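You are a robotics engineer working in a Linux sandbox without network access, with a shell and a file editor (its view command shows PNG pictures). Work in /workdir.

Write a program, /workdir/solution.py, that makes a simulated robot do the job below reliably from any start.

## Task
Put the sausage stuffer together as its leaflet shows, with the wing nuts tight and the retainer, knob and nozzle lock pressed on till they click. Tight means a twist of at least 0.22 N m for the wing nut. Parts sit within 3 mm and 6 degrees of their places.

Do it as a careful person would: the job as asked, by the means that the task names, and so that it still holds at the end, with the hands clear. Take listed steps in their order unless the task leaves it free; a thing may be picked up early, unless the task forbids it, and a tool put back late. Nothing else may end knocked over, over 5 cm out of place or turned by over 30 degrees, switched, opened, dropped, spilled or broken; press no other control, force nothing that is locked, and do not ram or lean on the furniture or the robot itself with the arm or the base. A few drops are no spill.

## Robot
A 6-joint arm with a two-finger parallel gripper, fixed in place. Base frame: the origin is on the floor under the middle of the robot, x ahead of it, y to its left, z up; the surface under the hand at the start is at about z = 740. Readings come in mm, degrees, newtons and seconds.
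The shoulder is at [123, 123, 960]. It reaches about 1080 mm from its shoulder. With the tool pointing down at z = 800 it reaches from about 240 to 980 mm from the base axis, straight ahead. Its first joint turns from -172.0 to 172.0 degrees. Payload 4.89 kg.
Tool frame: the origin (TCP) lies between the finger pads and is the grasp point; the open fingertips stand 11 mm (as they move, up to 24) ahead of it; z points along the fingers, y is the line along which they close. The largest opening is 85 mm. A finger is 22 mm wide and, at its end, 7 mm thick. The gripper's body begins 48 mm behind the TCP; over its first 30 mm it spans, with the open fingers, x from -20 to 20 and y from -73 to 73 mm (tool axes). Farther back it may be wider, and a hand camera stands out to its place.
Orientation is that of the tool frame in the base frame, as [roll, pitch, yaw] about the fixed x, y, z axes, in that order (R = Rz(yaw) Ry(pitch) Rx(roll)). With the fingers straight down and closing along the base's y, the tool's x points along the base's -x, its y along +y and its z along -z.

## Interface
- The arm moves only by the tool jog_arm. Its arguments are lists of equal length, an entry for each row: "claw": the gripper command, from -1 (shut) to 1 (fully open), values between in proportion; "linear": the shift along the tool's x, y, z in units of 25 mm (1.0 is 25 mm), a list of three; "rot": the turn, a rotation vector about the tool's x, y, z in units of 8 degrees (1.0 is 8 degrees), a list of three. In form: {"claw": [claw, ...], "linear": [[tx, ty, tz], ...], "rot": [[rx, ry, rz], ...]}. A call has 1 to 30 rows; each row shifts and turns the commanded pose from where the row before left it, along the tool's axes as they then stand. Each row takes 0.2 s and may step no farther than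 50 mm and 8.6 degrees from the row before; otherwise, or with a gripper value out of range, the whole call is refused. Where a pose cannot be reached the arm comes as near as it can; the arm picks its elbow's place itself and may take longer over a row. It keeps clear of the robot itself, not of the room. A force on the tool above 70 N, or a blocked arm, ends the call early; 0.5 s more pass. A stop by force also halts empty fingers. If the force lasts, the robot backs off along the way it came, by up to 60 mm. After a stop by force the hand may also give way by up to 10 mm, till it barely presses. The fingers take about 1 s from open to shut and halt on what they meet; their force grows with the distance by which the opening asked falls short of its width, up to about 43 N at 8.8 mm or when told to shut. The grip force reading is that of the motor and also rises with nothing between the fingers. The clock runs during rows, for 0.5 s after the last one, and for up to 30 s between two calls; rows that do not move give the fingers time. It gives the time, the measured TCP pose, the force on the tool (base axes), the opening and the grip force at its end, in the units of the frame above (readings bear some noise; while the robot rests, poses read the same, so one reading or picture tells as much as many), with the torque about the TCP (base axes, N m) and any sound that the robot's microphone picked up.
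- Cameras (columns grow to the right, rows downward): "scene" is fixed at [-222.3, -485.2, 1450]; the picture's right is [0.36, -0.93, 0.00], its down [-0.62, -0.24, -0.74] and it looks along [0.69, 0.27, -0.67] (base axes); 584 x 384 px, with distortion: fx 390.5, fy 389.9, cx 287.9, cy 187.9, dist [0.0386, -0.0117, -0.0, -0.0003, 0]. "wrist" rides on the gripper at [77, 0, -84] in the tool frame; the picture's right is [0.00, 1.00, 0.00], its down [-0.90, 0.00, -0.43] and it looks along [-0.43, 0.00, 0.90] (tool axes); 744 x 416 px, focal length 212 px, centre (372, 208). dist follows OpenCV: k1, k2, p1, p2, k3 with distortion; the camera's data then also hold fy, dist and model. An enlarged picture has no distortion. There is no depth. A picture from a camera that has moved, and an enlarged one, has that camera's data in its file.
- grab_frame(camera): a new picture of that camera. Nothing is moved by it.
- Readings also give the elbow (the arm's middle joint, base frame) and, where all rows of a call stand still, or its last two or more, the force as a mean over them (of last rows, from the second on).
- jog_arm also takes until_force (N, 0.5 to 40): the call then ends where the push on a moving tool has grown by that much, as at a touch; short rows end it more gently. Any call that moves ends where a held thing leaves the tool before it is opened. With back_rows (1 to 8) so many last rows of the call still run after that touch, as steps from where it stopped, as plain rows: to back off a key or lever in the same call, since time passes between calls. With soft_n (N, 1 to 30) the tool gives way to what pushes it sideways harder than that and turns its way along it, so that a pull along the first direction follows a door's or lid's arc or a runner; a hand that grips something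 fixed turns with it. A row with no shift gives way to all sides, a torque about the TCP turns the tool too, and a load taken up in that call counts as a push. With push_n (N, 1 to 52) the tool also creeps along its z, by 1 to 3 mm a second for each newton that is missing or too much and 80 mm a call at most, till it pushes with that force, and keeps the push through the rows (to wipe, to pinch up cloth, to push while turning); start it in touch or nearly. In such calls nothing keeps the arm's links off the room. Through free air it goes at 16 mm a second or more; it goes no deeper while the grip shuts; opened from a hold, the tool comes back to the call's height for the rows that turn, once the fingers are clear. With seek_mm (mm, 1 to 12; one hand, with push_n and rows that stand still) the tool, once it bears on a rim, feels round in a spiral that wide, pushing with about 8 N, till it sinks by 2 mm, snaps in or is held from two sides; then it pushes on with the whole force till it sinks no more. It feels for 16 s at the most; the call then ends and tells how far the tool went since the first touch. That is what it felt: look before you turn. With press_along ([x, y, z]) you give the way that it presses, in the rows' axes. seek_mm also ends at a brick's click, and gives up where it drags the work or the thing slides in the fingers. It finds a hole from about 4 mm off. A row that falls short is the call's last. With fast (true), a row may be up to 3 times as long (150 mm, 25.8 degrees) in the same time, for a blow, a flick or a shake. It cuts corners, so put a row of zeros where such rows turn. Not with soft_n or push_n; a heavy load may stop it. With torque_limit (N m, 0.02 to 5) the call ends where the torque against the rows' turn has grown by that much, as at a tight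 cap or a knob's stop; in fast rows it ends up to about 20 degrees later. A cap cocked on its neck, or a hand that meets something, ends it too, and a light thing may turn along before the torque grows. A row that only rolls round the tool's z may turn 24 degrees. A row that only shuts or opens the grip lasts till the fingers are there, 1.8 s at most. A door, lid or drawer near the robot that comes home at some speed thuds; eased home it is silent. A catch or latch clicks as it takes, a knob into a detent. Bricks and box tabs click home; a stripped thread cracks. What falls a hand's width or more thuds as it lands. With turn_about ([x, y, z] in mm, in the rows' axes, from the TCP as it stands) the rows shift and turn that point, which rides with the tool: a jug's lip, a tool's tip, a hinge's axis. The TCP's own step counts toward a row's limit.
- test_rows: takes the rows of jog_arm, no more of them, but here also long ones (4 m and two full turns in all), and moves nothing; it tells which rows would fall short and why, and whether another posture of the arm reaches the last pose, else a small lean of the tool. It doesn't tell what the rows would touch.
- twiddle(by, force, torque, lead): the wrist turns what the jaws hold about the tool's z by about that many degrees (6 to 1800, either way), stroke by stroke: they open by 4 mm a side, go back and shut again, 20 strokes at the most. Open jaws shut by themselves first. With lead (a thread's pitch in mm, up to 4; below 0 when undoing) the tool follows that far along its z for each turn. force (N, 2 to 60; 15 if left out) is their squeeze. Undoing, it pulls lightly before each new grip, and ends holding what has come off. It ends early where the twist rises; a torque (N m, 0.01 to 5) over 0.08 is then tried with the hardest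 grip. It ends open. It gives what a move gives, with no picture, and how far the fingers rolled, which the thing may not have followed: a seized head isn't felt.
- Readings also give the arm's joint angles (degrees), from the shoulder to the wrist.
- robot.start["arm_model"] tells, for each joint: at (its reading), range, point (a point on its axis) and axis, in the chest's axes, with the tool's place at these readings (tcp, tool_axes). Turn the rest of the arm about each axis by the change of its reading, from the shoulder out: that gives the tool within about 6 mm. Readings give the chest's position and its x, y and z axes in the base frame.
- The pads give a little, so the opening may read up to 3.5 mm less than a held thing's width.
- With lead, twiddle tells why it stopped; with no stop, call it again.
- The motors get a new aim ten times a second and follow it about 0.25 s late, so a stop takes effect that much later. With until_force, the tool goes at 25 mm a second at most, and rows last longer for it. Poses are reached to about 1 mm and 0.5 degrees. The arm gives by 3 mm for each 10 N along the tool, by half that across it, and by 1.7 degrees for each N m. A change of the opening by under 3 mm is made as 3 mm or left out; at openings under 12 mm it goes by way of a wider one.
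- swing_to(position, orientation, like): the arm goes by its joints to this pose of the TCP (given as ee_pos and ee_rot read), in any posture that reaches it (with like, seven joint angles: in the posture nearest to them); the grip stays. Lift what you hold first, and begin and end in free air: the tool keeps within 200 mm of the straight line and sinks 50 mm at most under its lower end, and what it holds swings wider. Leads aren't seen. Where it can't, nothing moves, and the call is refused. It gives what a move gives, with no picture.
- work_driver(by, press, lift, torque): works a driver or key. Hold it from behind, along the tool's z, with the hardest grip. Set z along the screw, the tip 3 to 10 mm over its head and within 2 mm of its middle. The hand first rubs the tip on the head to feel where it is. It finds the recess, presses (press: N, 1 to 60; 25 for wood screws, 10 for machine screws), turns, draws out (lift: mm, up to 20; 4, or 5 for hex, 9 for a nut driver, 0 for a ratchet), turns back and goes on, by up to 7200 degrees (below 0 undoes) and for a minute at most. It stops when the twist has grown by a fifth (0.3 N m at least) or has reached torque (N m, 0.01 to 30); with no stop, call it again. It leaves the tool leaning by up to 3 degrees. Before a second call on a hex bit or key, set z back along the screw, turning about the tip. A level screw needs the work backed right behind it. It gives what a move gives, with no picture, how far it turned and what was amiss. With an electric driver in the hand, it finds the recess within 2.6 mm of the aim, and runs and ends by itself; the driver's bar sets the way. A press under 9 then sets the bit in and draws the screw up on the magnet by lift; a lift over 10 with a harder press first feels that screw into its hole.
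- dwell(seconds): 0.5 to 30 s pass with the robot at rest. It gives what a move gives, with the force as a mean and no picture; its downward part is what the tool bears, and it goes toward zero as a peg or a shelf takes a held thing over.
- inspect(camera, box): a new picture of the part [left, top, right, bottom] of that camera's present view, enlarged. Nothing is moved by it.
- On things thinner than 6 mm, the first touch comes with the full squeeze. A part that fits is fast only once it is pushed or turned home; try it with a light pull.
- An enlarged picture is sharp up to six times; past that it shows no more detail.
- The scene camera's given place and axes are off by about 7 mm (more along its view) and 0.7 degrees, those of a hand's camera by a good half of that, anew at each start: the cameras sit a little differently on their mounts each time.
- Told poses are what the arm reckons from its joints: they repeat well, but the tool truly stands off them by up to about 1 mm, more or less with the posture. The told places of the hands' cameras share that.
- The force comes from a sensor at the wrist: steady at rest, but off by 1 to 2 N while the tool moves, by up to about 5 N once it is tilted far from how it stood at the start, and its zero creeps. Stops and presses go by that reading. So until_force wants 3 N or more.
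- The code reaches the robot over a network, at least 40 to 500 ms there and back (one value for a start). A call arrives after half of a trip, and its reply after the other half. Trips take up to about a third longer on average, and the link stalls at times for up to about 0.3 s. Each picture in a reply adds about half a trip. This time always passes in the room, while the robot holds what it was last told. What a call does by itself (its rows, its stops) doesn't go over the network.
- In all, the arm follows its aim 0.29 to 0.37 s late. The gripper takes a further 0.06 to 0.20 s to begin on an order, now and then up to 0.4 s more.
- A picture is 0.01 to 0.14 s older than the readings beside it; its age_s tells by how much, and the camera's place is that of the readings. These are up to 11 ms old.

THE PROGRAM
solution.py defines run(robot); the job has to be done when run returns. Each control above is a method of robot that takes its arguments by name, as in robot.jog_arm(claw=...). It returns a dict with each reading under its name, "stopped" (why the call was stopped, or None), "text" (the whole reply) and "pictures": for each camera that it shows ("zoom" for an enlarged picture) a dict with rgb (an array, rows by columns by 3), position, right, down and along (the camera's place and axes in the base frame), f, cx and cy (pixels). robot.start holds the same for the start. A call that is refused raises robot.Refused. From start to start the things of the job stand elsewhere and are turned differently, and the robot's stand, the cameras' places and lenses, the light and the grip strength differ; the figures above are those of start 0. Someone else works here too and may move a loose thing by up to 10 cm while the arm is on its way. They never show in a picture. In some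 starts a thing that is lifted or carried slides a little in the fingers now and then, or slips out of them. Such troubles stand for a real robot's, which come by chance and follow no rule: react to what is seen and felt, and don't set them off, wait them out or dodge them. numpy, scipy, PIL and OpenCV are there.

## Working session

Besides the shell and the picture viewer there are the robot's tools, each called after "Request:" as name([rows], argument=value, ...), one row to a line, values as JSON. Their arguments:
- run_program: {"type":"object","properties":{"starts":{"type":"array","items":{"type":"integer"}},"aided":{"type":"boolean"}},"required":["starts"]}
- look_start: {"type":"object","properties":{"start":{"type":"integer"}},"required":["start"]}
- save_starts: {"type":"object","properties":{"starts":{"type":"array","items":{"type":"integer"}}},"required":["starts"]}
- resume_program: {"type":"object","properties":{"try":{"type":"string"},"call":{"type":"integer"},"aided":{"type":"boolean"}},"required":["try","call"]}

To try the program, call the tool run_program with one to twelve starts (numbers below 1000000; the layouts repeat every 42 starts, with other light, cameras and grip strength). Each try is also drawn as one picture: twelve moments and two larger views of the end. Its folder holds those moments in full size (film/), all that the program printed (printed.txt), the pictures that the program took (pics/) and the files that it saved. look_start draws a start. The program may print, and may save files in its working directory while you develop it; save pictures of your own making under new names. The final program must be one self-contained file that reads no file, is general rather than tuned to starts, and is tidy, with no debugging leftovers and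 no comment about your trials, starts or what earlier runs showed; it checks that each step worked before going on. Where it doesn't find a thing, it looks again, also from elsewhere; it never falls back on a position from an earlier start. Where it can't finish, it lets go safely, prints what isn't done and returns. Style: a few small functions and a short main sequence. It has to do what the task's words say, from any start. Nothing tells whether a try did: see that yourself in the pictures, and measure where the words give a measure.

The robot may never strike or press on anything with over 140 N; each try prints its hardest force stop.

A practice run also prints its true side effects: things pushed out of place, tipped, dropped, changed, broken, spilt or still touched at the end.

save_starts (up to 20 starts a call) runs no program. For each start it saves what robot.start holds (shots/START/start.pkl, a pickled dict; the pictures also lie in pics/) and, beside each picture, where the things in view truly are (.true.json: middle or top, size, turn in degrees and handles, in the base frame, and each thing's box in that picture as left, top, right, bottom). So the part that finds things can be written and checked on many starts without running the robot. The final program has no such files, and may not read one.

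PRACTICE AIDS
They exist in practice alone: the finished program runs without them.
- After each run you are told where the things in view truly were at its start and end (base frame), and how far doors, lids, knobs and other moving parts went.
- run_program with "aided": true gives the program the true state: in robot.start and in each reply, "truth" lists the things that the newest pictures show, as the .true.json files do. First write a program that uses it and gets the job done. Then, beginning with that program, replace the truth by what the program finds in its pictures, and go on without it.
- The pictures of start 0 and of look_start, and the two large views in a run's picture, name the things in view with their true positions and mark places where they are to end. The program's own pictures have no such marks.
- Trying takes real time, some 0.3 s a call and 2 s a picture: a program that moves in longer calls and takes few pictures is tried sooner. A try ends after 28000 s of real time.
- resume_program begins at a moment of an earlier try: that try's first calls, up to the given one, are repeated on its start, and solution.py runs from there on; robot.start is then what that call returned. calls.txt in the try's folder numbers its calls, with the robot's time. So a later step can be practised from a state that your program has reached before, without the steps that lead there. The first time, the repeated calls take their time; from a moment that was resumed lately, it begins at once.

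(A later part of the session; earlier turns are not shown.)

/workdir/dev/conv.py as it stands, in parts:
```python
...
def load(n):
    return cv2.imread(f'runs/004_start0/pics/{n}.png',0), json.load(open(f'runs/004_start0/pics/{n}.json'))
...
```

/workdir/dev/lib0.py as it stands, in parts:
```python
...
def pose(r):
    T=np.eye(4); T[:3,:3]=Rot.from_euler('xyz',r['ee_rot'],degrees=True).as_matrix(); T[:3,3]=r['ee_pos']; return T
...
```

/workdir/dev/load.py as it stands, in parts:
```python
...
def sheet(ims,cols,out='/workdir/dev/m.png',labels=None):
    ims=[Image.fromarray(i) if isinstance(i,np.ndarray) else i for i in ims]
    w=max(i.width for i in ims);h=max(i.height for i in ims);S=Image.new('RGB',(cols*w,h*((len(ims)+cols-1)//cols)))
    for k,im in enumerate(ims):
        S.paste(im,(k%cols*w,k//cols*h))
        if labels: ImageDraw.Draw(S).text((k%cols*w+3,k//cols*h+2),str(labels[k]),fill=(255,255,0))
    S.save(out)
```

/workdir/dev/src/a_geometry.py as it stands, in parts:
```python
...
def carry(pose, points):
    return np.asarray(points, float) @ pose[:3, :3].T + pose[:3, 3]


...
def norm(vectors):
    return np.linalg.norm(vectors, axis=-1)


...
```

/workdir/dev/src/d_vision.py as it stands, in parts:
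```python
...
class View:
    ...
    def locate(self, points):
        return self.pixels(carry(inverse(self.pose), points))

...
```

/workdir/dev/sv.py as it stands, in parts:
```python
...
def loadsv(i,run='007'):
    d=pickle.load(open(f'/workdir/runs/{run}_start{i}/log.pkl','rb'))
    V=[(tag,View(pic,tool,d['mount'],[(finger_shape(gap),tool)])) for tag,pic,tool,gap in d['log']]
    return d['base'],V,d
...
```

```bash
cd /workdir/dev; cat src/c_arm.py src/d_vision.py
```

```text
# ---------------------------------------------------------------- the arm

class Chain:
    """Kinematics of the arm in its elbow-up posture, with the lengths taken from the arm model."""

    def __init__(self, start):
        model = start["arm_model"]
        points = np.array(model["point"]) + start["chest position"]
        side = np.array(model["axis"][1])
        flat = points - np.outer(points @ side, side)
        self.root, self.offset = points[0], (points[5] - points[0]) @ side
        self.upper, self.fore = norm(flat[3] - flat[1]), norm(flat[4] - flat[3])
        wrist = points[5] + np.array(model["axis"][5]) * ((points[6] - points[5]) @ model["axis"][5])
        self.link = norm(wrist - points[5])
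        self.tool = norm(np.add(model["tcp"], start["chest position"]) - wrist)
        self.limits = np.delete(np.array(model["range"], float), 2, axis=0)

    def joints(self, pose):
        """Joint angles that reach the pose, or None."""
        x_axis, z_axis = pose[:3, 0], pose[:3, 2]
        wrist = pose[:3, 3] - self.tool * z_axis - self.root
        square = wrist[0] ** 2 + wrist[1] ** 2 - self.offset ** 2
        if square < 100 ** 2:
            return None
        base = heading(wrist) - heading([np.sqrt(square), self.offset])
        out, side = turn(base * Z).T[:2]
        link = unit(np.cross(z_axis, side))
        ahead, up = np.sqrt(square) - self.link * link @ out, wrist[2] - self.link * link[2]
        cosine = (ahead ** 2 + up ** 2 - self.upper ** 2 - self.fore ** 2) / (2 * self.upper * self.fore)
        if abs(cosine) > 1:
            return None
        bend = np.arccos(cosine)
        shoulder = heading([up, ahead]) - heading([self.upper + self.fore * cosine, self.fore * np.sin(bend)])
        elbow = np.degrees(bend)
        return np.array([base, shoulder, elbow, shoulder + elbow - heading([link @ out, -link[2]]),
                         90 + heading([z_axis @ np.cross(side, link), -z_axis @ side]),
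                         heading([-link @ x_axis, -np.cross(z_axis, link) @ x_axis])])

    def links(self, joints):
        """The tool's pose, and the places of the shoulder, the elbow and the three wrist joints."""
        base, shoulder, elbow, pitch, yaw, roll = joints
        axes = turn(base * Z)
        elbow_at = self.root + axes @ turn(shoulder * Y) @ (self.upper * Z)
        first = elbow_at + axes @ turn((shoulder + elbow) * Y) @ (self.fore * Z)
        second = first + self.offset * axes[:, 1]
        axes = axes @ turn((shoulder + elbow - pitch) * Y)
        third = second + self.link * axes[:, 0]
        axes = axes @ turn((90 - yaw) * X) @ turn(180 * Y) @ turn(roll * Z)
        return frame(third + self.tool * axes[:, 2], axes), np.array([self.root, elbow_at, first, second, third])


class Arm:
    """Moves the tool through poses, keeping count of the pose that was last commanded."""

    def __init__(self, robot):
        self.robot, self.chain, self.claw = robot, Chain(robot.start), 1.0
        self.note(robot.start)
        self.aim = self.pose

    def note(self, reading):
        self.reading, self.gap = reading, reading["finger_gap"]
        self.pose = frame(reading["ee_pos"], Rotation.from_euler("xyz", reading["ee_rot"], degrees=True).as_matrix())
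        self.joints = np.delete(reading["joint angles"], 2)
        return reading

    @staticmethod
    def steps(start, poses, stride, swing=8.0):
        """Rows (shift, turn) that lead straight from pose to pose."""
        rows = []
        for end in poses:
            shift, rotation = end[:3, 3] - start[:3, 3], twist(inverse(start) @ end)
            count = int(np.ceil(max(norm(shift) / stride, norm(rotation) / swing, 0.1)))
            rows += [((start[:3, :3] @ turn(rotation * i / count)).T @ shift / count, rotation / count)
                     for i in range(count)]
            start = end
        return rows

    def arguments(self, rows):
        return dict(claw=[self.claw] * len(rows), linear=[(shift / 25).tolist() for shift, _ in rows],
                    rot=[(rotation / 8).tolist() for _, rotation in rows])

    def follow(self, poses, stride=48.0, pause=0, **options):
        """Go through the poses, then stand for `pause` rows. Returns the last reading."""
        rows = self.steps(self.aim, poses, stride) + [(0 * Z, 0 * Z)] * pause
        for first in range(0, len(rows), 30):
            self.note(self.robot.jog_arm(**self.arguments(rows[first:first + 30]), **options))
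            if self.reading["stopped"]:
                break
        self.aim = poses[-1] if poses else self.aim
        miss = inverse(self.aim) @ self.pose
        if self.reading["stopped"] or norm(miss[:3, 3]) > 3 or norm(twist(miss)) > 1.5:
            self.aim = self.pose
        return self.reading

    def can_follow(self, poses):
        """Whether the robot itself sees no bar to going through the poses."""
        keep = np.unique(np.linspace(0, len(poses) - 1, min(len(poses), 30)).round().astype(int))
        rows = self.steps(self.aim, [poses[i] for i in keep], 1e4, 360)
        return "would fall short" not in self.robot.test_rows(**self.arguments(rows))

    def sweep(self, start, end):
        """Poses on the way from start to end with all joints turning evenly."""
        a, b = self.chain.joints(start), self.chain.joints(end)
        count = int(np.ceil(max(norm(end[:3, 3] - start[:3, 3]) / 40, np.abs(b - a).max() / 7, 1)))
        while True:
            poses = [self.chain.links(a + (b - a) * (i + 1) / count)[0] for i in range(count)]
            if len(self.steps(start, poses, 48)) == count:
                return poses
            count += 1

    def open_to(self, gap):
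        self.claw = float(np.clip(gap / 42.6 - 1, -1, 1))
        return self.follow([], pause=1)


# ---------------------------------------------------------------- pictures

class View:
    """One picture, the pose of its camera, and what stands in the way of that camera."""

    def __init__(self, picture, tool=None, mount=None, blockers=()):
        self.rgb, self.blockers, self.tool = picture["rgb"], list(blockers), tool
        self.image = cv2.GaussianBlur(self.rgb.astype("f4"), (0, 0), 0.8)
        self.f, self.centre = picture["f"], np.array([picture["cx"], picture["cy"]]) - 0.5
        self.size = np.array(self.rgb.shape[1::-1])
        axes = Rotation.from_matrix(np.array([picture["right"], picture["down"], picture["along"]]).T).as_matrix()
        self.pose = frame(picture["position"], axes)
        if tool is not None:
            # The camera's axes are told more finely than the tool's.
            self.tool = frame(tool[:3, 3], axes @ CAMERA_MOUNT[:3, :3].T)
            self.pose = self.tool @ mount

    def paints(self):
        """A mask for each colour of the kit."""
        red, green, blue = np.log(np.moveaxis(self.image, 2, 0) + 4)
        greenness, warmth = green - (red + blue) / 2, red - blue
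        masks = {"red": (warmth > 0.45) & (greenness < -0.1), "yellow": (warmth > 0.45) & (greenness > 0.1),
                 "blue": warmth < -0.5, "grey": (np.abs(warmth) < 0.45) & (np.abs(greenness - 0.02) < 0.11)}
        return {paint: mask.astype("u1") for paint, mask in masks.items()} | {"mirror": np.ones(red.shape, "u1")}

    def grain(self):
        """The way the edges run near each pixel, as vectors of twice their angle, up to 1 long."""
        level = np.log(self.image + 20)
        dx, dy = (cv2.Sobel(level, cv2.CV_32F, k, 1 - k) / 8 for k in (1, 0))
        field = np.dstack([(dx * dx - dy * dy).mean(2), (2 * dx * dy).mean(2)])
        field = cv2.GaussianBlur(field / (norm(field)[..., None] + 0.015 ** 2), (0, 0), 1.6)
        return field / np.maximum(norm(field)[..., None], 0.6)

    def pixels(self, local):
        return self.f * local[..., :2] / np.maximum(local[..., 2:], 1e-3) + self.centre

    def locate(self, points):
        return self.pixels(carry(inverse(self.pose), points))

    def frames(self, pixels, margin=3):
        return ((pixels > margin) & (pixels < self.size - 1 - margin)).all(-1)

    def on_level(self, pixels, height):
        """Where the pixels' rays meet a level plane."""
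        flat = (np.asarray(pixels, float) - self.centre) / self.f
        rays = np.concatenate([flat, np.ones_like(flat[..., :1])], -1) @ self.pose[:3, :3].T
        return self.pose[:3, 3] + rays * (height - self.pose[2, 3]) / np.minimum(rays[..., 2:], -1e-3)

    def sample(self, pixels):
        return cv2.remap(self.image, pixels.astype("f4"), None, cv2.INTER_LINEAR, borderMode=cv2.BORDER_REPLICATE)

    def gather(self, field, local, pivot, changes):
        """A field's values at points in the camera's frame, after each small shift and turn about `pivot`."""
        axes = self.pose[:3, None, :3]
        motions = np.vstack([np.broadcast_to(axes, (3, *local.shape)), np.radians(np.cross(axes, local - pivot))])
        rates = (motions[..., :2] - motions[..., 2:] * local[:, :2] / local[:, 2:]) * self.f / local[:, 2:]
        pixels = changes.astype("f4") @ rates.reshape(6, -1).astype("f4") + self.pixels(local).ravel().astype("f4")
        return cv2.remap(field, pixels.reshape(len(changes), -1, 2), None, cv2.INTER_NEAREST).reshape(len(changes), -1)

    def match(self, shape, pose, changes, paint=None):
        """How well the shape fits the picture's edges and colours after each of the changes (up to 1)."""
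        into, toward = inverse(self.pose) @ pose, unit(carry(inverse(pose), self.pose[:3, 3]) - shape.centre)
        local, _, normals = self.project(shape, pose, shape.facing(tuple(np.round(4 * toward))))
        doubled = np.c_[normals[:, 0] ** 2 - normals[:, 1] ** 2, 2 * normals[:, 0] * normals[:, 1]].astype("f4")
        pivot = carry(into, shape.centre)
        score = self.gather(self.grain, local, pivot, changes) @ doubled.ravel() / len(local)
        if paint:
            score *= np.minimum(1, 0.3 + self.gather(self.paints[paint], carry(into, shape.core[:24]), pivot, changes).mean(1))
        return score

    def discount(self, shape, pose, filled=True):
        """Leave a thing that is known already out of further matching."""
        for solid in shape.solids:
            hull = cv2.convexHull(self.locate(carry(pose, solid.edges(6)[:, :3])).clip(-1e4, 1e4).astype("i4"))
            cv2.polylines(self.grain, [hull], True, (0, 0), 7)
            if filled:
                cv2.fillConvexPoly(self.grain, hull, (0, 0))

    def visible(self, shape, pose):
        """Indices of the shape's edge samples that this view would show."""
        eye = carry(inverse(pose), self.pose[:3, 3])
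        points, tangents = shape.outline(eye)
        crosswise = np.abs((unit(eye - points) * tangents).sum(1)) < 0.95
        keep = np.flatnonzero(crosswise & self.frames(self.locate(carry(pose, points))))
        keep = keep[~shape.hides(points[keep], eye)]
        for other, place in self.blockers:
            into = inverse(place) @ pose
            keep = keep[~other.hides(carry(into, points[keep]), carry(into, eye))]
        return keep

    def project(self, shape, pose, pick):
        """Edge samples in the camera's frame, their pixels, and their normals in the picture."""
        into = inverse(self.pose) @ pose
        points, tangents = shape.outline(inverse(into)[:3, 3], pick)
        local, tangents = carry(into, points), tangents @ into[:3, :3].T
        along = unit(tangents[:, :2] - local[:, :2] * tangents[:, 2:] / local[:, 2:])
        return local, self.pixels(local), along[:, ::-1] * [-1, 1]

    def search(self, pixels, normals, reach):
        """Offset along each normal to the likeliest edge within about `reach` pixels, and its strength (0 to 1)."""
        steps = np.arange(-np.ceil(reach) - 2, np.ceil(reach) + 3)
        lines = pixels[:, None] + steps[:, None] * normals[:, None]
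        along = normals[:, None, ::-1] * [-1, 1]
        profile = sum(self.sample(lines + k * along) for k in (-1.5, 0, 1.5)) / 3
        slope = norm(profile[:, 2:] - profile[:, :-2]) / 2
        before, peak, after = slope[:, :-2], slope[:, 1:-1], slope[:, 2:]
        strength = peak ** 2 / (peak + 1.5 + 0.02 * norm(profile[:, 2:-2])) ** 2 * ((peak >= before) & (peak > after))
        offset = steps[2:-2] + np.clip(0.5 * (after - before) / np.maximum(2 * peak - before - after, 1e-6), -1, 1)
        best = np.arange(len(pixels)), (strength * np.exp(-(offset / reach) ** 2)).argmax(1)
        return offset[best], strength[best]


def equations(view, shape, pose, local, normals, offsets):
    """How small shifts and turns of the shape and of the camera, each in its own frame, move edges by `offsets`."""
    pull = view.f / local[:, 2:] * np.c_[normals, -(normals * local[:, :2]).sum(1) / local[:, 2]]
    into = inverse(pose) @ view.pose
    own, lever = pull @ into[:3, :3].T, carry(into, local) - shape.centre
    return np.c_[own, np.radians(np.cross(lever, own)), -pull, -np.radians(np.cross(local, pull)), offsets]


def edge_equations(view, shape, pose, pick, reach):
    """Weighted equations that take the picked edge samples to the edges found within `reach` pixels."""
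    local, pixels, normals = view.project(shape, pose, pick)
    offsets, strength = view.search(pixels, normals, reach)
    weights = np.sqrt(strength / (1 + (2.5 * offsets / reach) ** 2))
    return equations(view, shape, pose, local, normals, offsets) * weights[:, None]


def shift_equations(view, shape, pose):
    """Equations that take the shape to where this view alone shows it, up to 16 mm away."""
    shifts = lattice(range(-16, 17), range(-16, 17), range(-9, 10, 3)) @ view.pose[:3, :3].T
    seen = fit(shape, best_match(shape, [pose], np.hstack([shifts, 0 * shifts]), [view])[1], [view], (2, 1))
    pick = view.visible(shape, pose)
    local, pixels, normals = view.project(shape, pose, pick)
    return equations(view, shape, pose, local, normals, ((view.project(shape, seen, pick)[1] - pixels) * normals).sum(1))


def nudged(pose, change, centre=0 * Z):
    """The pose shifted and turned (about `centre`) in its own frame."""
    return pose @ frame(centre + change[:3], turn(change[3:6])) @ frame(-centre)


def solve(rows, drift, spread):
    """Least-squares change, held by a prior of width `spread` from which the estimate is `drift` away."""
    a, b, stiffness = rows[:, :len(spread)], rows[:, -1], 1 / np.square(spread)
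    return np.linalg.solve(a.T @ a + np.diag(stiffness), a.T @ b - stiffness * drift)


def fit(shape, pose, views, reaches=(3, 2, 1, 0.6, 0.4), spread=(3, 3, 3, 8, 8, 8)):
    """Bring the shape's edges onto those in the pictures; `reaches` are the search widths in mm."""
    drift = np.zeros(6)
    for reach in reaches:
        picks = [(view, view.visible(shape, pose)) for view in views]
        for _ in range(2):
            rows = [edge_equations(view, shape, pose, pick, max(1.5, reach * view.f / norm(view.pose[:3, 3] - pose[:3, 3])))
                    for view, pick in picks if len(pick)]
            if not rows:
                return pose
            change = solve(np.vstack(rows), drift, spread)
            pose, drift = nudged(pose, change, shape.centre), drift + change
    return pose


def agreement(shape, pose, views):
    """The share (0 to 1) of the shape's visible edges that the pictures bear out."""
    marks = [np.zeros(20)]
    for view in views:
        pick = view.visible(shape, pose)
        if len(pick):
            local, pixels, normals = view.project(shape, pose, pick)
            reach = max(1.2, 0.5 * view.f / local[:, 2].mean())
            offset, strength = view.search(pixels, normals, reach)
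            marks.append(np.minimum(strength / 0.4, 1) * (np.abs(offset) < reach))
    return np.concatenate(marks).mean()


def best_match(shape, poses, changes, views, paint=None):
    """The best score and pose that come of making one of the changes (in the base frame) to one of the poses."""
    scores = np.array([sum(view.match(shape, pose, changes, paint) for view in views) for pose in poses]) / len(views)
    which, how = np.unravel_index(scores.argmax(), scores.shape)
    back = poses[which][:3, :3].T
    return scores.max(), nudged(poses[which], np.r_[back @ changes[how, :3], back @ changes[how, 3:]], shape.centre)


def shake(shape, pose, views, paint, spread):
    """Improve a rough pose by ever smaller random changes."""
    for scale in (1, 0.8, 0.6, 0.45, 0.3, 0.2):
        changes = np.vstack([np.zeros(6), RANDOM.normal(size=(1500, 6)) * spread * scale])
        pose = best_match(shape, [pose], changes, views, paint)[1]
    return pose
```

```bash
cd /workdir/dev; cat src/e_setup.py src/f_find.py src/g_world.py; cat t13.py x_survey2.py load.py sv.py truth.py build.py
```

```text
# ---------------------------------------------------------------- looking

def tool_axes(toward, tilt=0.0):
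    """Fingers down with the camera facing the heading `toward`, then swung that way by `tilt`."""
    return turn(toward * Z) @ turn((180 - tilt) * Y)


def viewpoint(target, toward, pitch, distance, tilt=None):
    """Tool pose whose camera sees the target along the heading `toward`, `pitch` away from straight down."""
    axes = tool_axes(toward, pitch - 15 if tilt is None else tilt)
    return frame(target - distance * tool_axes(toward, pitch)[:, 2] - axes @ CAMERA_MOUNT[:3, 3], axes)


class Eye:
    """The hand camera."""

    def __init__(self, arm):
        self.arm, self.mount = arm, CAMERA_MOUNT
        picture = arm.robot.start["pictures"]["wrist"]
        self.f, self.size = picture["f"], np.array(picture["rgb"].shape[1::-1])

    def shoot(self, target, radius):
        """A picture that is enlarged to hold a ball of this radius round the target."""
        local = carry(inverse(self.arm.pose @ self.mount), target)
        zoom = np.clip(self.size[1] / 2 / (self.f * radius * norm(local) / local[2] ** 2), 1.05, 6)
        half = self.size / 2 / zoom
        middle = np.clip(self.size / 2 + self.f * local[:2] / local[2], half, self.size - half)
        reply = self.arm.robot.inspect(camera="wrist", box=np.r_[middle - half, middle + half].tolist())
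        return View(reply["pictures"]["zoom"], self.arm.pose, self.mount, [(finger_shape(self.arm.gap), self.arm.pose)])

    def calibrate(self, base, views):
        """Find the base's pose and the camera's seat on the hand together. Returns the base's pose."""
        drift, spread = np.zeros(12), (20, 20, 2, 0.02, 0.02, 10, 10, 10, 10, 1, 1, 1)
        for reach in (None, 4, 3, 2, 2, 1.5, 1.5, 1.5):
            rows = [edge_equations(view, BASE, base, view.visible(BASE, base), reach) if reach else
                    shift_equations(view, BASE, base) for view in views]
            change = solve(np.vstack(rows), drift, spread)
            base, self.mount, drift = nudged(base, change, BASE.centre), nudged(self.mount, change[6:]), drift + change
            for view in views:
                view.pose = view.tool @ self.mount
        return base


def red_plate(view):
    """Rough pose of the base from the largest red patch of its size, or None."""
    red, green, blue = np.moveaxis(view.image + 4, 2, 0)
    mask = ((red > 1.65 * green) & (red > 1.65 * blue) & (green < 1.35 * blue)).astype("u1")
    mask = cv2.morphologyEx(mask, cv2.MORPH_CLOSE, np.ones((7, 7), "u1"))
    mask = cv2.morphologyEx(mask, cv2.MORPH_OPEN, np.ones((9, 9), "u1"))
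    outlines = cv2.findContours(mask, cv2.RETR_EXTERNAL, cv2.CHAIN_APPROX_NONE)[0]
    for outline in sorted(outlines, key=cv2.contourArea, reverse=True):
        corners = cv2.boxPoints(cv2.minAreaRect(view.on_level(outline[:, 0], PLATE_TOP - 3)[:, :2].astype("f4")))
        short, long = sorted([corners[1] - corners[0], corners[2] - corners[1]], key=norm)
        if 130 < norm(short) < 200 and 195 < norm(long) < 270:
            middle = corners.mean(0)
            back = heading(short * np.sign(short @ middle))
            return frame([*middle, PLATE_TOP], turn((back - 90) * Z)) @ frame(25 * Y)
    return None



# ---------------------------------------------------------------- finding parts

class Part:
    def __init__(self, kind, pose, score=1.0):
        self.kind, self.shape, self.pose, self.score = kind, kind.shape, pose, score

    @property
    def centre(self):
        return carry(self.pose, self.shape.centre)

    def overlaps(self, shape, pose):
        return (shape.distance(carry(inverse(pose) @ self.pose, self.shape.core)) < 0.5).mean() > 0.1


def resting_axes(kind, effort):
    """The ways in which the kind may rest: upright, commonly (effort 1), or at all (effort 2)."""
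    step = min(24, np.degrees(5 / kind.shape.reach))
    for tilt in ([0], kind.tilts, range(0, 181, 30 if kind.symmetry else 15))[effort]:
        upright = tilt % 180 == 0
        for roll in range(0, kind.symmetry, 30) if effort == 2 and kind.symmetry and not upright else [0]:
            for yaw in np.arange(0, (kind.symmetry or 1) if upright else 360, step):
                yield turn(yaw * Z) @ turn(tilt * X) @ turn(roll * Z)


def best_views(views, point):
    """From each place of the camera, the view that has the point nearest to its middle."""
    chosen = {}
    for view in sorted(views, key=lambda view: np.abs(view.locate(point) / view.size - 0.5).max()):
        if view.frames(view.locate(point), 10):
            chosen.setdefault(tuple(np.round(view.pose[:3, 3] / 25)), view)
    return list(chosen.values())


def likeness(kind, pose, views):
    """How well the pictures bear out a part of this kind at this pose, in outline and colour (0 to 1)."""
    painted = [0.0]
    for view in views:
        pixels = view.locate(carry(pose, kind.shape.core))
        painted += list(view.paints[kind.paint][tuple(pixels[view.frames(pixels)].astype(int).T[::-1])])
    return agreement(kind.shape, pose, views) * min(1, 0.3 + np.mean(painted))


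def shows_something(view, paint, points):
    """Whether edges of that paint, running more than one way, lie at the points."""
    place = carry(inverse(view.pose), points), 0 * Z, np.zeros((1, 6))
    grain = view.gather(view.grain, *place).reshape(-1, 2) * view.gather(view.paints[paint], *place).T
    return norm(grain).sum() - norm(grain.sum(0)) > 3


def proposals(kind, tiles, views, effort):
    """Rough poses of the kind, the best first and at most one in each tile."""
    shape, found = kind.shape, []
    changes = lattice(*[np.linspace(-24, 24, 21)] * 2, (-5, 0, 5, 10), [0], [0], [0])
    poses = [frame(axes=axes) @ frame(-shape.centre) for axes in resting_axes(kind, effort)]
    poses = [raised(pose, TABLE_TOP + 5 - carry(pose, shape.skin)[:, 2].min()) for pose in poses]
    for tile in tiles:
        middle = np.array([*tile, MAT_TOP + 8])
        near = best_views(views, middle)
        if sum(shows_something(view, kind.paint, middle + changes[::2, :3] * [1.2, 1.2, 0]) for view in near) > len(near) / 2:
            found.append(best_match(shape, [frame([*tile, 0]) @ pose for pose in poses], changes, near, kind.paint))
    return [pose for score, pose in sorted(found, key=lambda entry: -entry[0]) if score > 0.2]


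def refined(kind, pose, views, tries=3):
    """The part that fits the views best near a rough pose."""
    shape, tilt, parts = kind.shape, min(12, 300 / kind.shape.reach), []
    for attempt in range(tries + 1):
        start = shake(shape, pose, views, kind.paint, (2, 2, 3, tilt, tilt, tilt)) if attempt else pose
        fitted = fit(shape, start, views, (2, 1.2, 0.6), (3, 3, 3, 5, 5, 5))
        parts.append(Part(kind, fitted, likeness(kind, fitted, views)))
        if parts[-1].score > 0.8:
            break
    return max(parts, key=lambda part: part.score)


def identify(world, tiles, views):
    """Add to the world those of its missing parts that the views show in the tiles."""
    for view, (shape, pose) in itertools.product(views, world.things()):
        view.discount(shape, pose, filled=shape not in (MAT, TABLE))
    for effort, enough in enumerate((0.68, 0.65, 0.5)):
        found = [refined(kind, pose, best_views(views, carry(pose, kind.shape.centre)))
                 for kind in world.missing() if effort != 1 or kind.tilts != (0,)
                 for pose in proposals(kind, tiles, views, effort)[:2 * kind.count + effort]]
        LOG(effort, found)
        for part in sorted(found, key=lambda part: -part.score):
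            if part.score > enough and part.kind in world.missing() and not any(part.overlaps(other.shape, other.pose) for other in world.parts):
                world.parts.append(part)
                for view in views:
                    view.discount(part.shape, part.pose)


# ---------------------------------------------------------------- keeping clear

class World:
    """What is known to stand on the table."""

    def __init__(self):
        self.fixtures, self.parts = [], []

    def missing(self):
        return [kind for kind in KINDS if sum(part.kind is kind for part in self.parts) < kind.count]

    def things(self, ignore=()):
        return self.fixtures + [(part.shape, part.pose) for part in self.parts if part not in ignore]

    def room(self, poses, spheres, ignore=(), limit=15.0):
        """For each pose, the least distance (up to `limit`) between the things and balls that ride with it."""
        poses = np.asarray(poses)
        centres = spheres[:, :3] @ poses[:, :3, :3].transpose(0, 2, 1) + poses[:, None, :3, 3]
        return self.gaps(centres, spheres[:, 3], ignore, limit).min(1)

    def gaps(self, centres, radii, ignore=(), limit=15.0):
        gaps, radii = np.full(centres.shape[:-1], limit), np.broadcast_to(radii, centres.shape[:-1])
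        for shape, pose in self.things(ignore):
            offsets = centres - carry(pose, shape.centre)
            near = np.einsum("...i,...i", offsets, offsets) < (shape.reach + radii + limit) ** 2
            if near.any():
                gaps[near] = np.minimum(gaps[near], shape.distance(carry(inverse(pose), centres[near])) - radii[near])
        return gaps

    def hidden(self, points, eye, ignore=()):
        """Which of the points the things hide from the eye."""
        return np.any([shape.hides(carry(inverse(pose), points), carry(inverse(pose), eye))
                       for shape, pose in self.things(ignore)], axis=0)


class Pilot:
    """Takes the hand from place to place without touching anything."""

    def __init__(self, arm, world):
        self.arm, self.chain, self.world = arm, arm.chain, world

    def posture(self, pose):
        """Joint angles for the pose if they are well inside their ranges and keep the wrist clear, else None."""
        joints = self.chain.joints(pose)
        if joints is None or joints[2] < 14 or not 25 < joints[4] < 155:
            return None
        if (joints < self.chain.limits[:, 0] + 4).any() or (joints > self.chain.limits[:, 1] - 4).any():
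            return None
        places = self.chain.links(joints)[1][1:]
        centres = np.vstack([np.linspace(a, b, 5) for a, b in zip(places, places[1:])])
        return joints if self.world.gaps(centres, 62).min() > 10 else None

    def within_reach(self, pose):
        """The pose, drawn towards the robot as far as it takes to reach it."""
        inward = unit((self.chain.root - pose[:3, 3]) * [1, 1, 0])
        for distance in range(0, 400, 10):
            joints = self.chain.joints(frame(distance * inward) @ pose)
            if joints is not None and joints[2] > 12:
                return frame(distance * inward) @ pose
        raise Trouble("a place is out of reach")

    def route(self, start, end, spheres, ignore=()):
        """The lowest clear way from start to end: up, across and down. None if there is none."""
        need = min(12.0, *self.world.room([start, end], spheres, ignore)) - 1
        for level in min(start[2, 3], end[2, 3]) + np.arange(0, 400, 30):
            a, b = (self.within_reach(raised(pose, max(0, level - pose[2, 3]))) for pose in (start, end))
            path = [a, *self.arm.sweep(a, b), end]
            if self.world.room(tween([start, *path], 8), spheres, ignore).min() >= need:
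                return path
        return None

    def travel(self, end, held=None):
        """Go to the pose and come to rest there. Returns whether there was a way."""
        spheres = hand_balls(round(self.arm.gap))
        if held:
            points = carry(inverse(self.arm.pose) @ held.pose, held.shape.skin[::5])
            spheres = np.vstack([spheres, np.c_[points, np.full(len(points), 1)]])
        path = self.route(self.arm.aim, end, spheres, [held])
        if path is None or not self.arm.can_follow(path):
            return False
        if self.arm.follow(path, pause=3)["stopped"]:
            raise Trouble(f"the arm was stopped on its way: {self.arm.reading['stopped']}")
        return True
exec(open('/workdir/dev/sv.py').read().split("if __name__")[0])
from truth import truth
for i in map(int,sys.argv[1:]):
    base,V,d=loadsv(i,'008');S=[v for t,v in V if t.startswith('survey')];T=truth(i);del V,d
    xs=np.arange(135,540,50);tiles=carry(base,lattice(np.r_[-xs,xs],np.arange(-230,100,50),[0]))[:,:2]
    t0=time.time();w=World();w.fixtures=[(BASE,base),(LEAFLET,base@LEAFLET_POSE),(TABLE,raised(base,-15.5))]
    for s,extra in zip(SIDES,(STANDS,RAILS)):
        P=base@frame((s*298,-55,-5));W=(S[:24] if s>0 else S[24:])[:12]
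        P=best_match(MAT,[P@spin(a) for a in range(-6,7,2)],lattice(range(-30,31,2),range(-30,31,2),[0],[0],[0],[0]),W)[1]
        P=fit(MAT,P,W,(5,3,2,1),(30,30,.1,.02,.02,10));w.fixtures+=[(MAT,P)]
    def err(c):
        tc=np.array([u['centre'] for u in T if u['name']==c.kind.name]).reshape(-1,3)
        return norm(tc-c.centre).min() if len(tc) else -1
    def LOG(e,found): print('  effort',e,round(time.time()-t0),[k.name[:5] for k in w.missing()] if e else '','wrong:',[f'{c.kind.name[:7]} {c.score:.2f} d{err(c):.0f}' for c in found if err(c)>15 and c.score>.45])
    print('start',i);identify(w,tiles,S)
    print('  ',' '.join(f"{c.kind.name[:5]}:{c.score:.2f}"+(f"/d{err(c):.0f}" if err(c)>1.6 else '')+(f"/t{angle_between(c.pose[:3,2],Z):.0f}" if angle_between(c.pose[:3,2],Z)>3 else '') for c in w.parts),'MISSING',[k.name for k in w.missing()],flush=True)
    pickle.dump(dict(base=base,mats=[P for s,P in w.fixtures[3:]],parts=[(c.kind.name,c.pose) for c in w.parts]),open(f'/workdir/dev/world{i}.pkl','wb'))
    ps=[c for c in w.parts if c.score<.75]
    if ps: sheet([crop(v,c.shape,c.pose,150) for c in ps for v in (best_views(S,c.centre)*4)[:4]],12,f'/tmp/c{i}.png',[f'{i} {c.kind.name} {c.score:.2f}' for c in ps for v in range(4)])
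import pickle, time
def run(robot):
    arm = Arm(robot); eye = Eye(arm); log = []; world = World(); pilot = Pilot(arm, world)
    def shoot(t, r, tag):
        v = eye.shoot(t, r); log.append((tag, dict(rgb=v.rgb, f=v.f, cx=v.centre[0]+.5, cy=v.centre[1]+.5, position=v.pose[:3,3], right=(v.tool@CAMERA_MOUNT)[:3,0], down=(v.tool@CAMERA_MOUNT)[:3,1], along=(v.tool@CAMERA_MOUNT)[:3,2]), v.tool, arm.gap)); return v
    def go(p):
        ok = pilot.travel(pilot.within_reach(p))
        if not ok: print('cannot', p[:3,3].round())
        return ok
    base = [b for b in (red_plate(View(robot.start['pictures'][c])) for c in ('wrist','scene')) if b is not None][0]
    world.fixtures = [(BASE, base), (LEAFLET, base@LEAFLET_POSE), (TABLE, raised(base, -16))]
    arm.follow([raised(arm.pose, 1100-arm.pose[2,3])])
    back = heading(base[:3,1])
    go(viewpoint(carry(base,(0,-25,0)), back, 12, 410))
    v = shoot(carry(base,(0,-25,20)), 130, 'first'); base = red_plate(v)
    base = fit(BASE, base, [v], (10,6,3,2), (20,20,2,.02,.02,10)); back = heading(base[:3,1])
    views = [v]; mid = carry(base,(0,-25,70))
    for yaw,pitch,dist,tilt in [(80,45,400,30),(80,5,340,0),(0,60,330,35),(0,10,280,-20),(-80,5,340,0),(-80,45,400,30)]:
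        if go(viewpoint(mid, back+yaw, pitch, dist, tilt)): views.append(shoot(mid,135,'cal'))
    base = eye.calibrate(base, views)
    print('base', base[:3,3].round(2), np.round([agreement(BASE,base,[v]) for v in views],2))
    for s in (1,-1):
        c = np.array([s*325,-65,0])
        for dx,dy in ((-s*130,-150),(-s*130,90),(s*130,90),(s*130,-150)):
            for shrink in (1,.6,.2):
                ax = tool_axes(back, np.degrees(np.arctan2(-dy*shrink,350))-10)
                if go(frame(carry(base, c+[dx*shrink,dy*shrink,350])-ax@CAMERA_MOUNT[:3,3], ax)):
                    print((carry(inverse(base), carry(arm.pose,CAMERA_MOUNT[:3,3]))-c).round(), end=' ')
                    for x in (-95,95):
                        for y in (-115,0,115): shoot(carry(base,c+[x,y,10]),90,'survey%d'%s)
                    break
    print(arm.reading['time'])
    pickle.dump(dict(log=log, base=base, mount=eye.mount), open('log.pkl','wb'))
import glob,pickle,sys,json,time
from PIL import Image,ImageDraw
for _p in sorted(glob.glob('/workdir/dev/src/*.py')): exec(compile(open(_p).read(),_p,'exec'))
np.set_printoptions(suppress=True,linewidth=200,precision=2)
def draw(view,items,gamma=0.7,scale=1):
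    im=(255*(view.rgb/255.)**gamma).astype('u1')
    if scale!=1: im=cv2.resize(im,None,fx=scale,fy=scale,interpolation=cv2.INTER_CUBIC)
    for shape,pose in items:
        k=view.visible(shape,pose)
        if len(k):
            for u,v in ((view.project(shape,pose,k)[1]+.5)*scale).astype(int): im[v:v+1+(scale>1),u:u+1+(scale>1)]=(0,255,255)
    return im
def crop(view,shape,pose,size=300,show=True,pad=.6):
    im=draw(view,[(shape,pose)] if show else [],scale=2);uv=view.locate(carry(pose,shape.skin))*2;c=(uv.min(0)+uv.max(0))/2;r=min((uv.max(0)-uv.min(0)).max()*pad,800)
    return Image.fromarray(im).crop((c[0]-r,c[1]-r,c[0]+r,c[1]+r)).resize((size,size),Image.LANCZOS).rotate(180)
def sheet(ims,cols,out='/workdir/dev/m.png',labels=None):
    ims=[Image.fromarray(i) if isinstance(i,np.ndarray) else i for i in ims]
    w=max(i.width for i in ims);h=max(i.height for i in ims);S=Image.new('RGB',(cols*w,h*((len(ims)+cols-1)//cols)))
    for k,im in enumerate(ims):
        S.paste(im,(k%cols*w,k//cols*h))
        if labels: ImageDraw.Draw(S).text((k%cols*w+3,k//cols*h+2),str(labels[k]),fill=(255,255,0))
    S.save(out)
exec(open('/workdir/dev/load.py').read())
def loadsv(i,run='007'):
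    d=pickle.load(open(f'/workdir/runs/{run}_start{i}/log.pkl','rb'))
    V=[(tag,View(pic,tool,d['mount'],[(finger_shape(gap),tool)])) for tag,pic,tool,gap in d['log']]
    return d['base'],V,d
def ortho(v,base,x0,x1,y0,y1,z,s=1.5,grid=50):
    xs,ys=np.meshgrid(np.arange(x0,x1,1/s),np.arange(y1,y0,-1/s))
    P=carry(base,np.stack([xs,ys,0*xs],-1));P[...,2]=z
    uv=v.locate(P).astype('f4')
    im=cv2.remap(v.rgb,uv,None,cv2.INTER_CUBIC)
    im=Image.fromarray((255*(im/255.)**.7).astype('u1'));d=ImageDraw.Draw(im)
    for a in range(-600,601,grid):
        for b in range(-600,601,grid):
            x,y=(a-x0)*s,(y1-b)*s
            d.line([x-2,y,x+2,y],fill=(0,255,255));d.line([x,y-2,x,y+2],fill=(0,255,255))
        d.text(((a-x0)*s,0),str(a),fill=(255,255,0));d.text((0,(y1-a)*s),str(a),fill=(255,255,0))
    return im
if __name__=='__main__':
    base,V,d=loadsv(int(sys.argv[1]))
    S=[v for t,v in V if t=='survey']
    sheet([Image.fromarray(draw(v,[])).rotate(180) for v in S],2)
import json,pickle,numpy as np
def truth(i):
    T=[]
    for c in ('scene','wrist'):
        for t in json.load(open(f'/workdir/shots/{i}/pics/000_{c}.true.json'))['things']:
            if not any(t['name']==u['name'] and t['centre']==u['centre'] for u in T): T.append(t)
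    return T
if __name__=='__main__':
    from collections import defaultdict
    D=defaultdict(list)
    for i in range(20):
        for t in truth(i): D[t['name']].append((i,t))
        d=pickle.load(open(f'shots/{i}/start.pkl','rb'))
        p=d['pictures']
        print(i,d['ee_pos'],d['ee_rot'],d['chest position'],p['scene']['position'],p['scene']['f'],p['scene']['rgb'].shape,p['wrist']['f'],p['wrist']['rgb'].shape,'dist' in p['wrist'], d['arm_model']['point'][0])
    for n,L in D.items():
        print(n,len(L),set(tuple(t['size']) for i,t in L), set(k for i,t in L for k in t)-{'name','centre','size','yaw','tilt','foot_top_z','box'})
        print('   ',' '.join(f"{i}:{t['tilt']}/{t['foot_top_z'][0]:.0f}" for i,t in L))
import sys,glob
parts=sorted(glob.glob('/workdir/dev/src/*.py'))
if len(sys.argv)>2: parts=[p for p in parts if p.split('/')[-1][0] in sys.argv[2]]
src=''.join(open(p).read() for p in parts).rstrip('\n')+'\n'
if len(sys.argv)>1: src+='\n\n'+open(sys.argv[1]).read()
open('/workdir/solution.py','w').write(src)
```

View /workdir/start0/pics/000_scene.png

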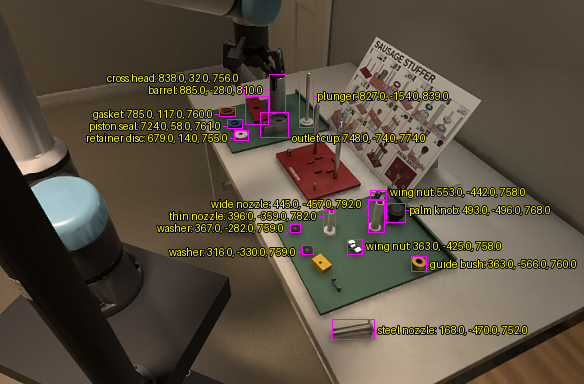

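```bash
cd /workdir/dev; cat t14.py; ls ../runs | head -60; ps aux | grep python | head; python - <<'EOF'
import json
t=json.load(open('/workdir/shots/0/pics/000_scene.true.json'))
print(t.keys()); 
for u in t['things']: print(u)
EOF
```

```text
exec(open('/workdir/dev/sv.py').read().split("if __name__")[0])
i=0
base,V,d=loadsv(i,'008');S=[v for t,v in V if t.startswith('survey')][:24];W=pickle.load(open('world0.pkl','rb'))
K={k.name:k for k in KINDS}
for v in S:
    v.discount(BASE,base);v.discount(LEAFLET,base@LEAFLET_POSE);v.discount(TABLE,raised(base,-15.5),False)
    for P in W['mats']: v.discount(MAT,P,False)
ims=[]
for v in S[0:3]+S[9:12]+S[15:18]:
    g=norm(v.grain);im=draw(v,[]).astype('f4')*.6;im[...,0]+=g*100;im[...,2]+=g*100*v.paints['grey'];ims.append(cv2.resize(im.astype('u1')[::-1,::-1],None,fx=.8,fy=.8))
sheet(ims,3)
002_start1
003_start0
004_start0
005_start0
006_start1
007_start0
007_start10
007_start11
007_start13
007_start17
007_start2
007_start3
007_start4
007_start5
007_start7
007_start8
007_start9
008_start0
008_start1
008_start2
008_start3
008_start4
008_start5
008_start6
008_start7
008_start8
008_start9
agent     2720  0.0  0.0   4320  2644 ?        S    00:05   0:00 grep python
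dict_keys(['time_s', 'things'])
{'name': 'outlet cup', 'centre': [748.0, -74.0, 774.0], 'size': [59.0, 88.0, 48.0], 'yaw': -136.0, 'tilt': 0, 'foot_top_z': [750.0, 798.0], 'box': [260, 112, 288, 137]}
{'name': 'gasket', 'centre': [785.0, 117.0, 760.0], 'size': [52.0, 52.0, 5.0], 'yaw': -136.0, 'tilt': 0, 'foot_top_z': [758.0, 763.0], 'box': [219, 107, 235, 116]}
{'name': 'plunger', 'centre': [827.0, -154.0, 839.0], 'size': [46.0, 46.0, 178.0], 'yaw': -136.0, 'tilt': 0, 'foot_top_z': [750.0, 928.0], 'box': [299, 71, 313, 127]}
{'name': 'piston seal', 'centre': [724.0, 58.0, 761.0], 'size': [46.0, 46.0, 6.0], 'yaw': -136.0, 'tilt': 0, 'foot_top_z': [758.0, 764.0], 'box': [227, 119, 242, 128]}
{'name': 'barrel', 'centre': [885.0, -28.0, 810.0], 'size': [52.0, 52.0, 120.0], 'yaw': -135.0, 'tilt': 0, 'foot_top_z': [750.0, 870.0], 'box': [269, 74, 285, 112]}
{'name': 'cross head', 'centre': [838.0, 32.0, 756.0], 'size': [156.0, 48.0, 12.0], 'yaw': 37.0, 'tilt': 0, 'foot_top_z': [750.0, 762.0], 'box': [245, 96, 268, 124]}
{'name': 'guide bush', 'centre': [363.0, -566.0, 760.0], 'size': [30.0, 30.0, 21.0], 'yaw': -63.0, 'tilt': 0, 'foot_top_z': [750.0, 771.0], 'box': [411, 256, 426, 271]}
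{'name': 'washer', 'centre': [367.0, -282.0, 759.0], 'size': [24.0, 24.0, 3.0], 'yaw': -137.0, 'tilt': 0, 'foot_top_z': [758.0, 761.0], 'box': [290, 224, 300, 232]}
{'name': 'washer', 'centre': [316.0, -330.0, 759.0], 'size': [24.0, 24.0, 3.0], 'yaw': -137.0, 'tilt': 0, 'foot_top_z': [758.0, 761.0], 'box': [302, 245, 313, 254]}
{'name': 'steel nozzle', 'centre': [168.0, -470.0, 752.0], 'size': [30.0, 75.0, 30.0], 'yaw': 50.0, 'tilt': 103, 'foot_top_z': [730.0, 773.0], 'box': [332, 319, 374, 339]}
{'name': 'wide nozzle', 'centre': [445.0, -457.0, 792.0], 'size': [30.0, 30.0, 85.0], 'yaw': 70.0, 'tilt': 0, 'foot_top_z': [750.0, 835.0], 'box': [368, 199, 384, 232]}
{'name': 'thin nozzle', 'centre': [396.0, -359.0, 782.0], 'size': [30.0, 30.0, 65.0], 'yaw': -142.0, 'tilt': 0, 'foot_top_z': [750.0, 815.0], 'box': [323, 210, 335, 235]}
{'name': 'retainer disc', 'centre': [679.0, 14.0, 755.0], 'size': [44.0, 44.0, 11.0], 'yaw': -120.0, 'tilt': 0, 'foot_top_z': [750.0, 761.0], 'box': [234, 130, 248, 140]}
{'name': 'wing nut', 'centre': [553.0, -442.0, 758.0], 'size': [38.0, 17.0, 21.0], 'yaw': -94.0, 'tilt': 90, 'foot_top_z': [750.0, 767.0], 'box': [370, 190, 386, 200]}
{'name': 'wing nut', 'centre': [363.0, -425.0, 758.0], 'size': [38.0, 17.0, 21.0], 'yaw': 49.0, 'tilt': 90, 'foot_top_z': [750.0, 767.0], 'box': [347, 239, 362, 254]}
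{'name': 'palm knob', 'centre': [493.0, -496.0, 768.0], 'size': [42.0, 42.0, 37.0], 'yaw': 31.0, 'tilt': 0, 'foot_top_z': [750.0, 787.0], 'box': [386, 203, 405, 222]}
```

```bash
cd /workdir/dev; cat > t15.py <<'EOF'
exec(open('/workdir/dev/sv.py').read().split("if __name__")[0])
i=int(sys.argv[1])
base,V,d=loadsv(i,'008');S=[v for t,v in V if t.startswith('survey')]
ims=[]
for k in range(4):
    W=S[6*k:6*k+6]
    xs,ys=np.meshgrid(np.arange(110,560,.7),np.arange(130,-270,-.7))
    P=carry(base,np.stack([xs,ys,0*xs-3],-1))
    best=np.full(xs.shape,9.);im=np.zeros(xs.shape+(3,),'u1')
    for v in W:
        uv=v.locate(P);c=np.abs(uv/v.size-.5).max(-1);m=(c<best)&(c<.5);best[m]=c[m]
        im[m]=cv2.remap(v.rgb,uv.astype('f4'),None,cv2.INTER_LINEAR)[m]
    ims.append((255*(im/255.)**.7).astype('u1'))
    print(W[0].f, W[0].f/norm(W[0].pose[:3,3]-carry(base,(325,-65,0))))
sheet(ims,2)
EOF
OMP_NUM_THREADS=1 python t15.py 2
```

```text
558.3 1.3932274726069174
653.8 1.7105566730639141
568.2 1.4833670080864423
461.1 1.1500438283184986
```

View /workdir/dev/m.png

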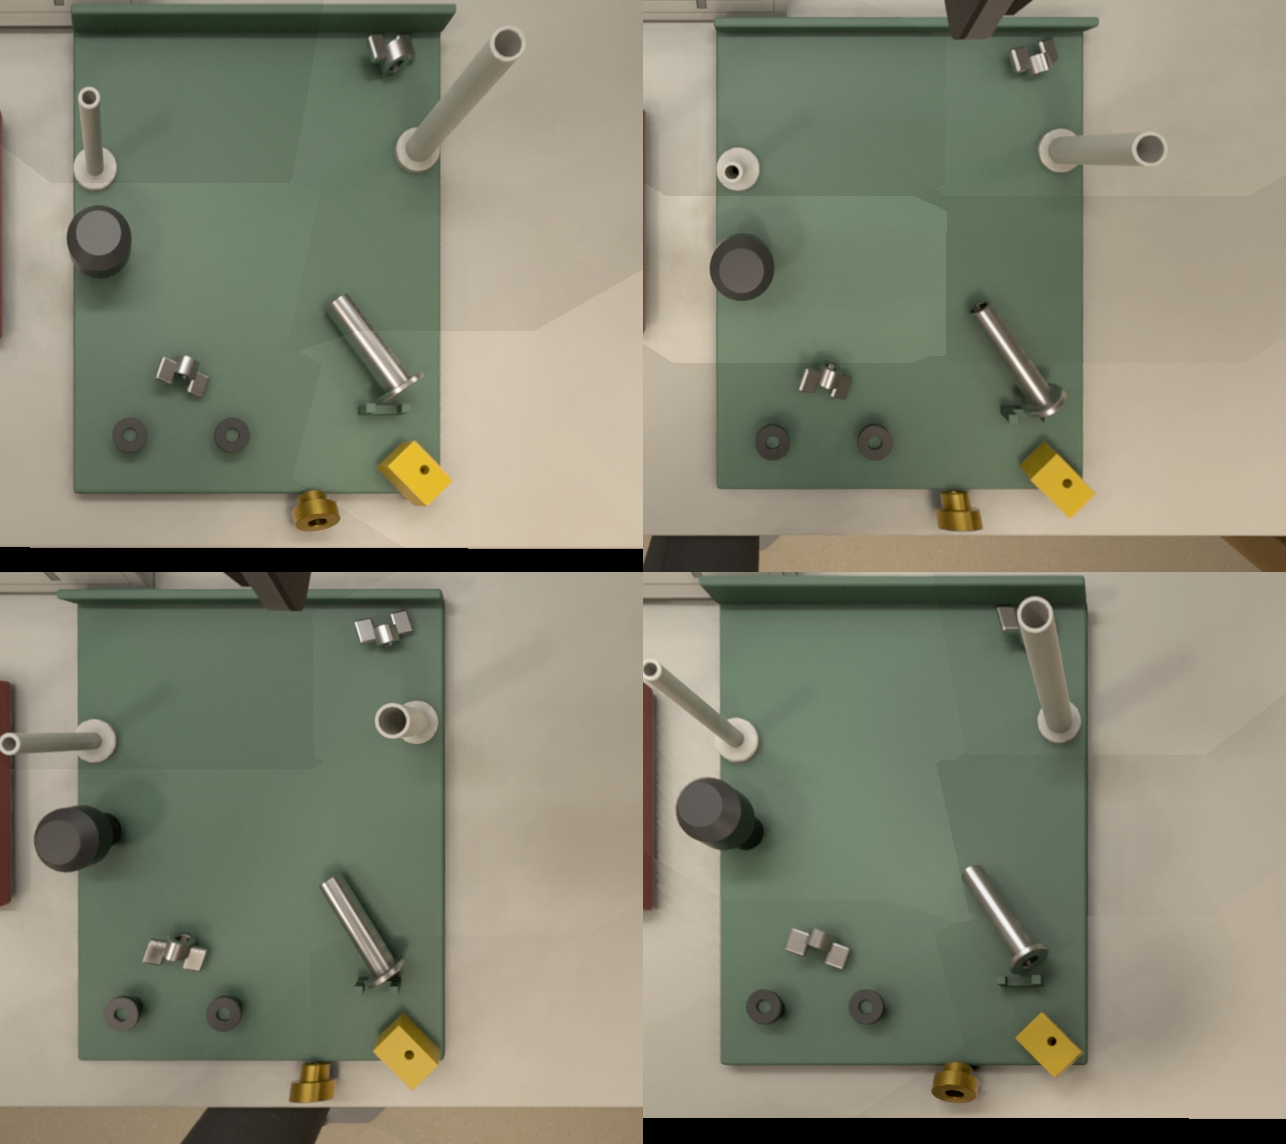

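```bash
cd /workdir/dev; cat > t16.py <<'EOF'
exec(open('/workdir/dev/sv.py').read().split("if __name__")[0])
ims=[]
for i in map(int,sys.argv[1:]):
  base,V,d=loadsv(i,'008');S=[v for t,v in V if t.startswith('survey')]
  for side in (1,-1):
    xs,ys=np.meshgrid(np.arange(110,560,1.5)*side,np.arange(130,-270,-1.5))
    P=carry(base,np.stack([xs,ys,0*xs-3],-1));maps=[]
    for k in range(4):
        W=S[(24 if side<0 else 0)+6*k:][:6]
        best=np.full(xs.shape,9.);im=np.zeros(xs.shape+(3,),'u1');b=np.zeros(xs.shape,'f4')
        for v in W:
            level=np.log(v.image+20); hp=norm(level-cv2.GaussianBlur(level,(0,0),2.0))
            hp=cv2.dilate(hp,np.ones((7,7),'u1'))
            uv=v.locate(P);c=np.abs(uv/v.size-.5).max(-1);m=(c<best)&(c<.5);best[m]=c[m]
            im[m]=cv2.remap(v.rgb,uv.astype('f4'),None,cv2.INTER_LINEAR)[m]
            b[m]=cv2.remap(hp,uv.astype('f4'),None,cv2.INTER_LINEAR)[m]
        maps.append(b)
    print(i,[np.median(b).round(3) for b in maps])
    ims.append((255*(im/255.)**.7).astype('u1'))
    m=np.sort(maps,0)[1]
    ims.append(np.dstack([(m>.04)*255,(m>.06)*255,(m>.1)*255]).astype('u1'))
sheet(ims,4)
EOF
OMP_NUM_THREADS=1 python t16.py 2 3 5 8
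```

```text
2 [np.float32(0.012), np.float32(0.013), np.float32(0.013), np.float32(0.012)]
2 [np.float32(0.014), np.float32(0.016), np.float32(0.016), np.float32(0.014)]
3 [np.float32(0.022), np.float32(0.024), np.float32(0.025), np.float32(0.022)]
3 [np.float32(0.026), np.float32(0.031), np.float32(0.033), np.float32(0.026)]
5 [np.float32(0.025), np.float32(0.028), np.float32(0.027), np.float32(0.026)]
5 [np.float32(0.03), np.float32(0.037), np.float32(0.04), np.float32(0.031)]
8 [np.float32(0.027), np.float32(0.03), np.float32(0.03), np.float32(0.028)]
8 [np.float32(0.033), np.float32(0.035), np.float32(0.038), np.float32(0.032)]
```

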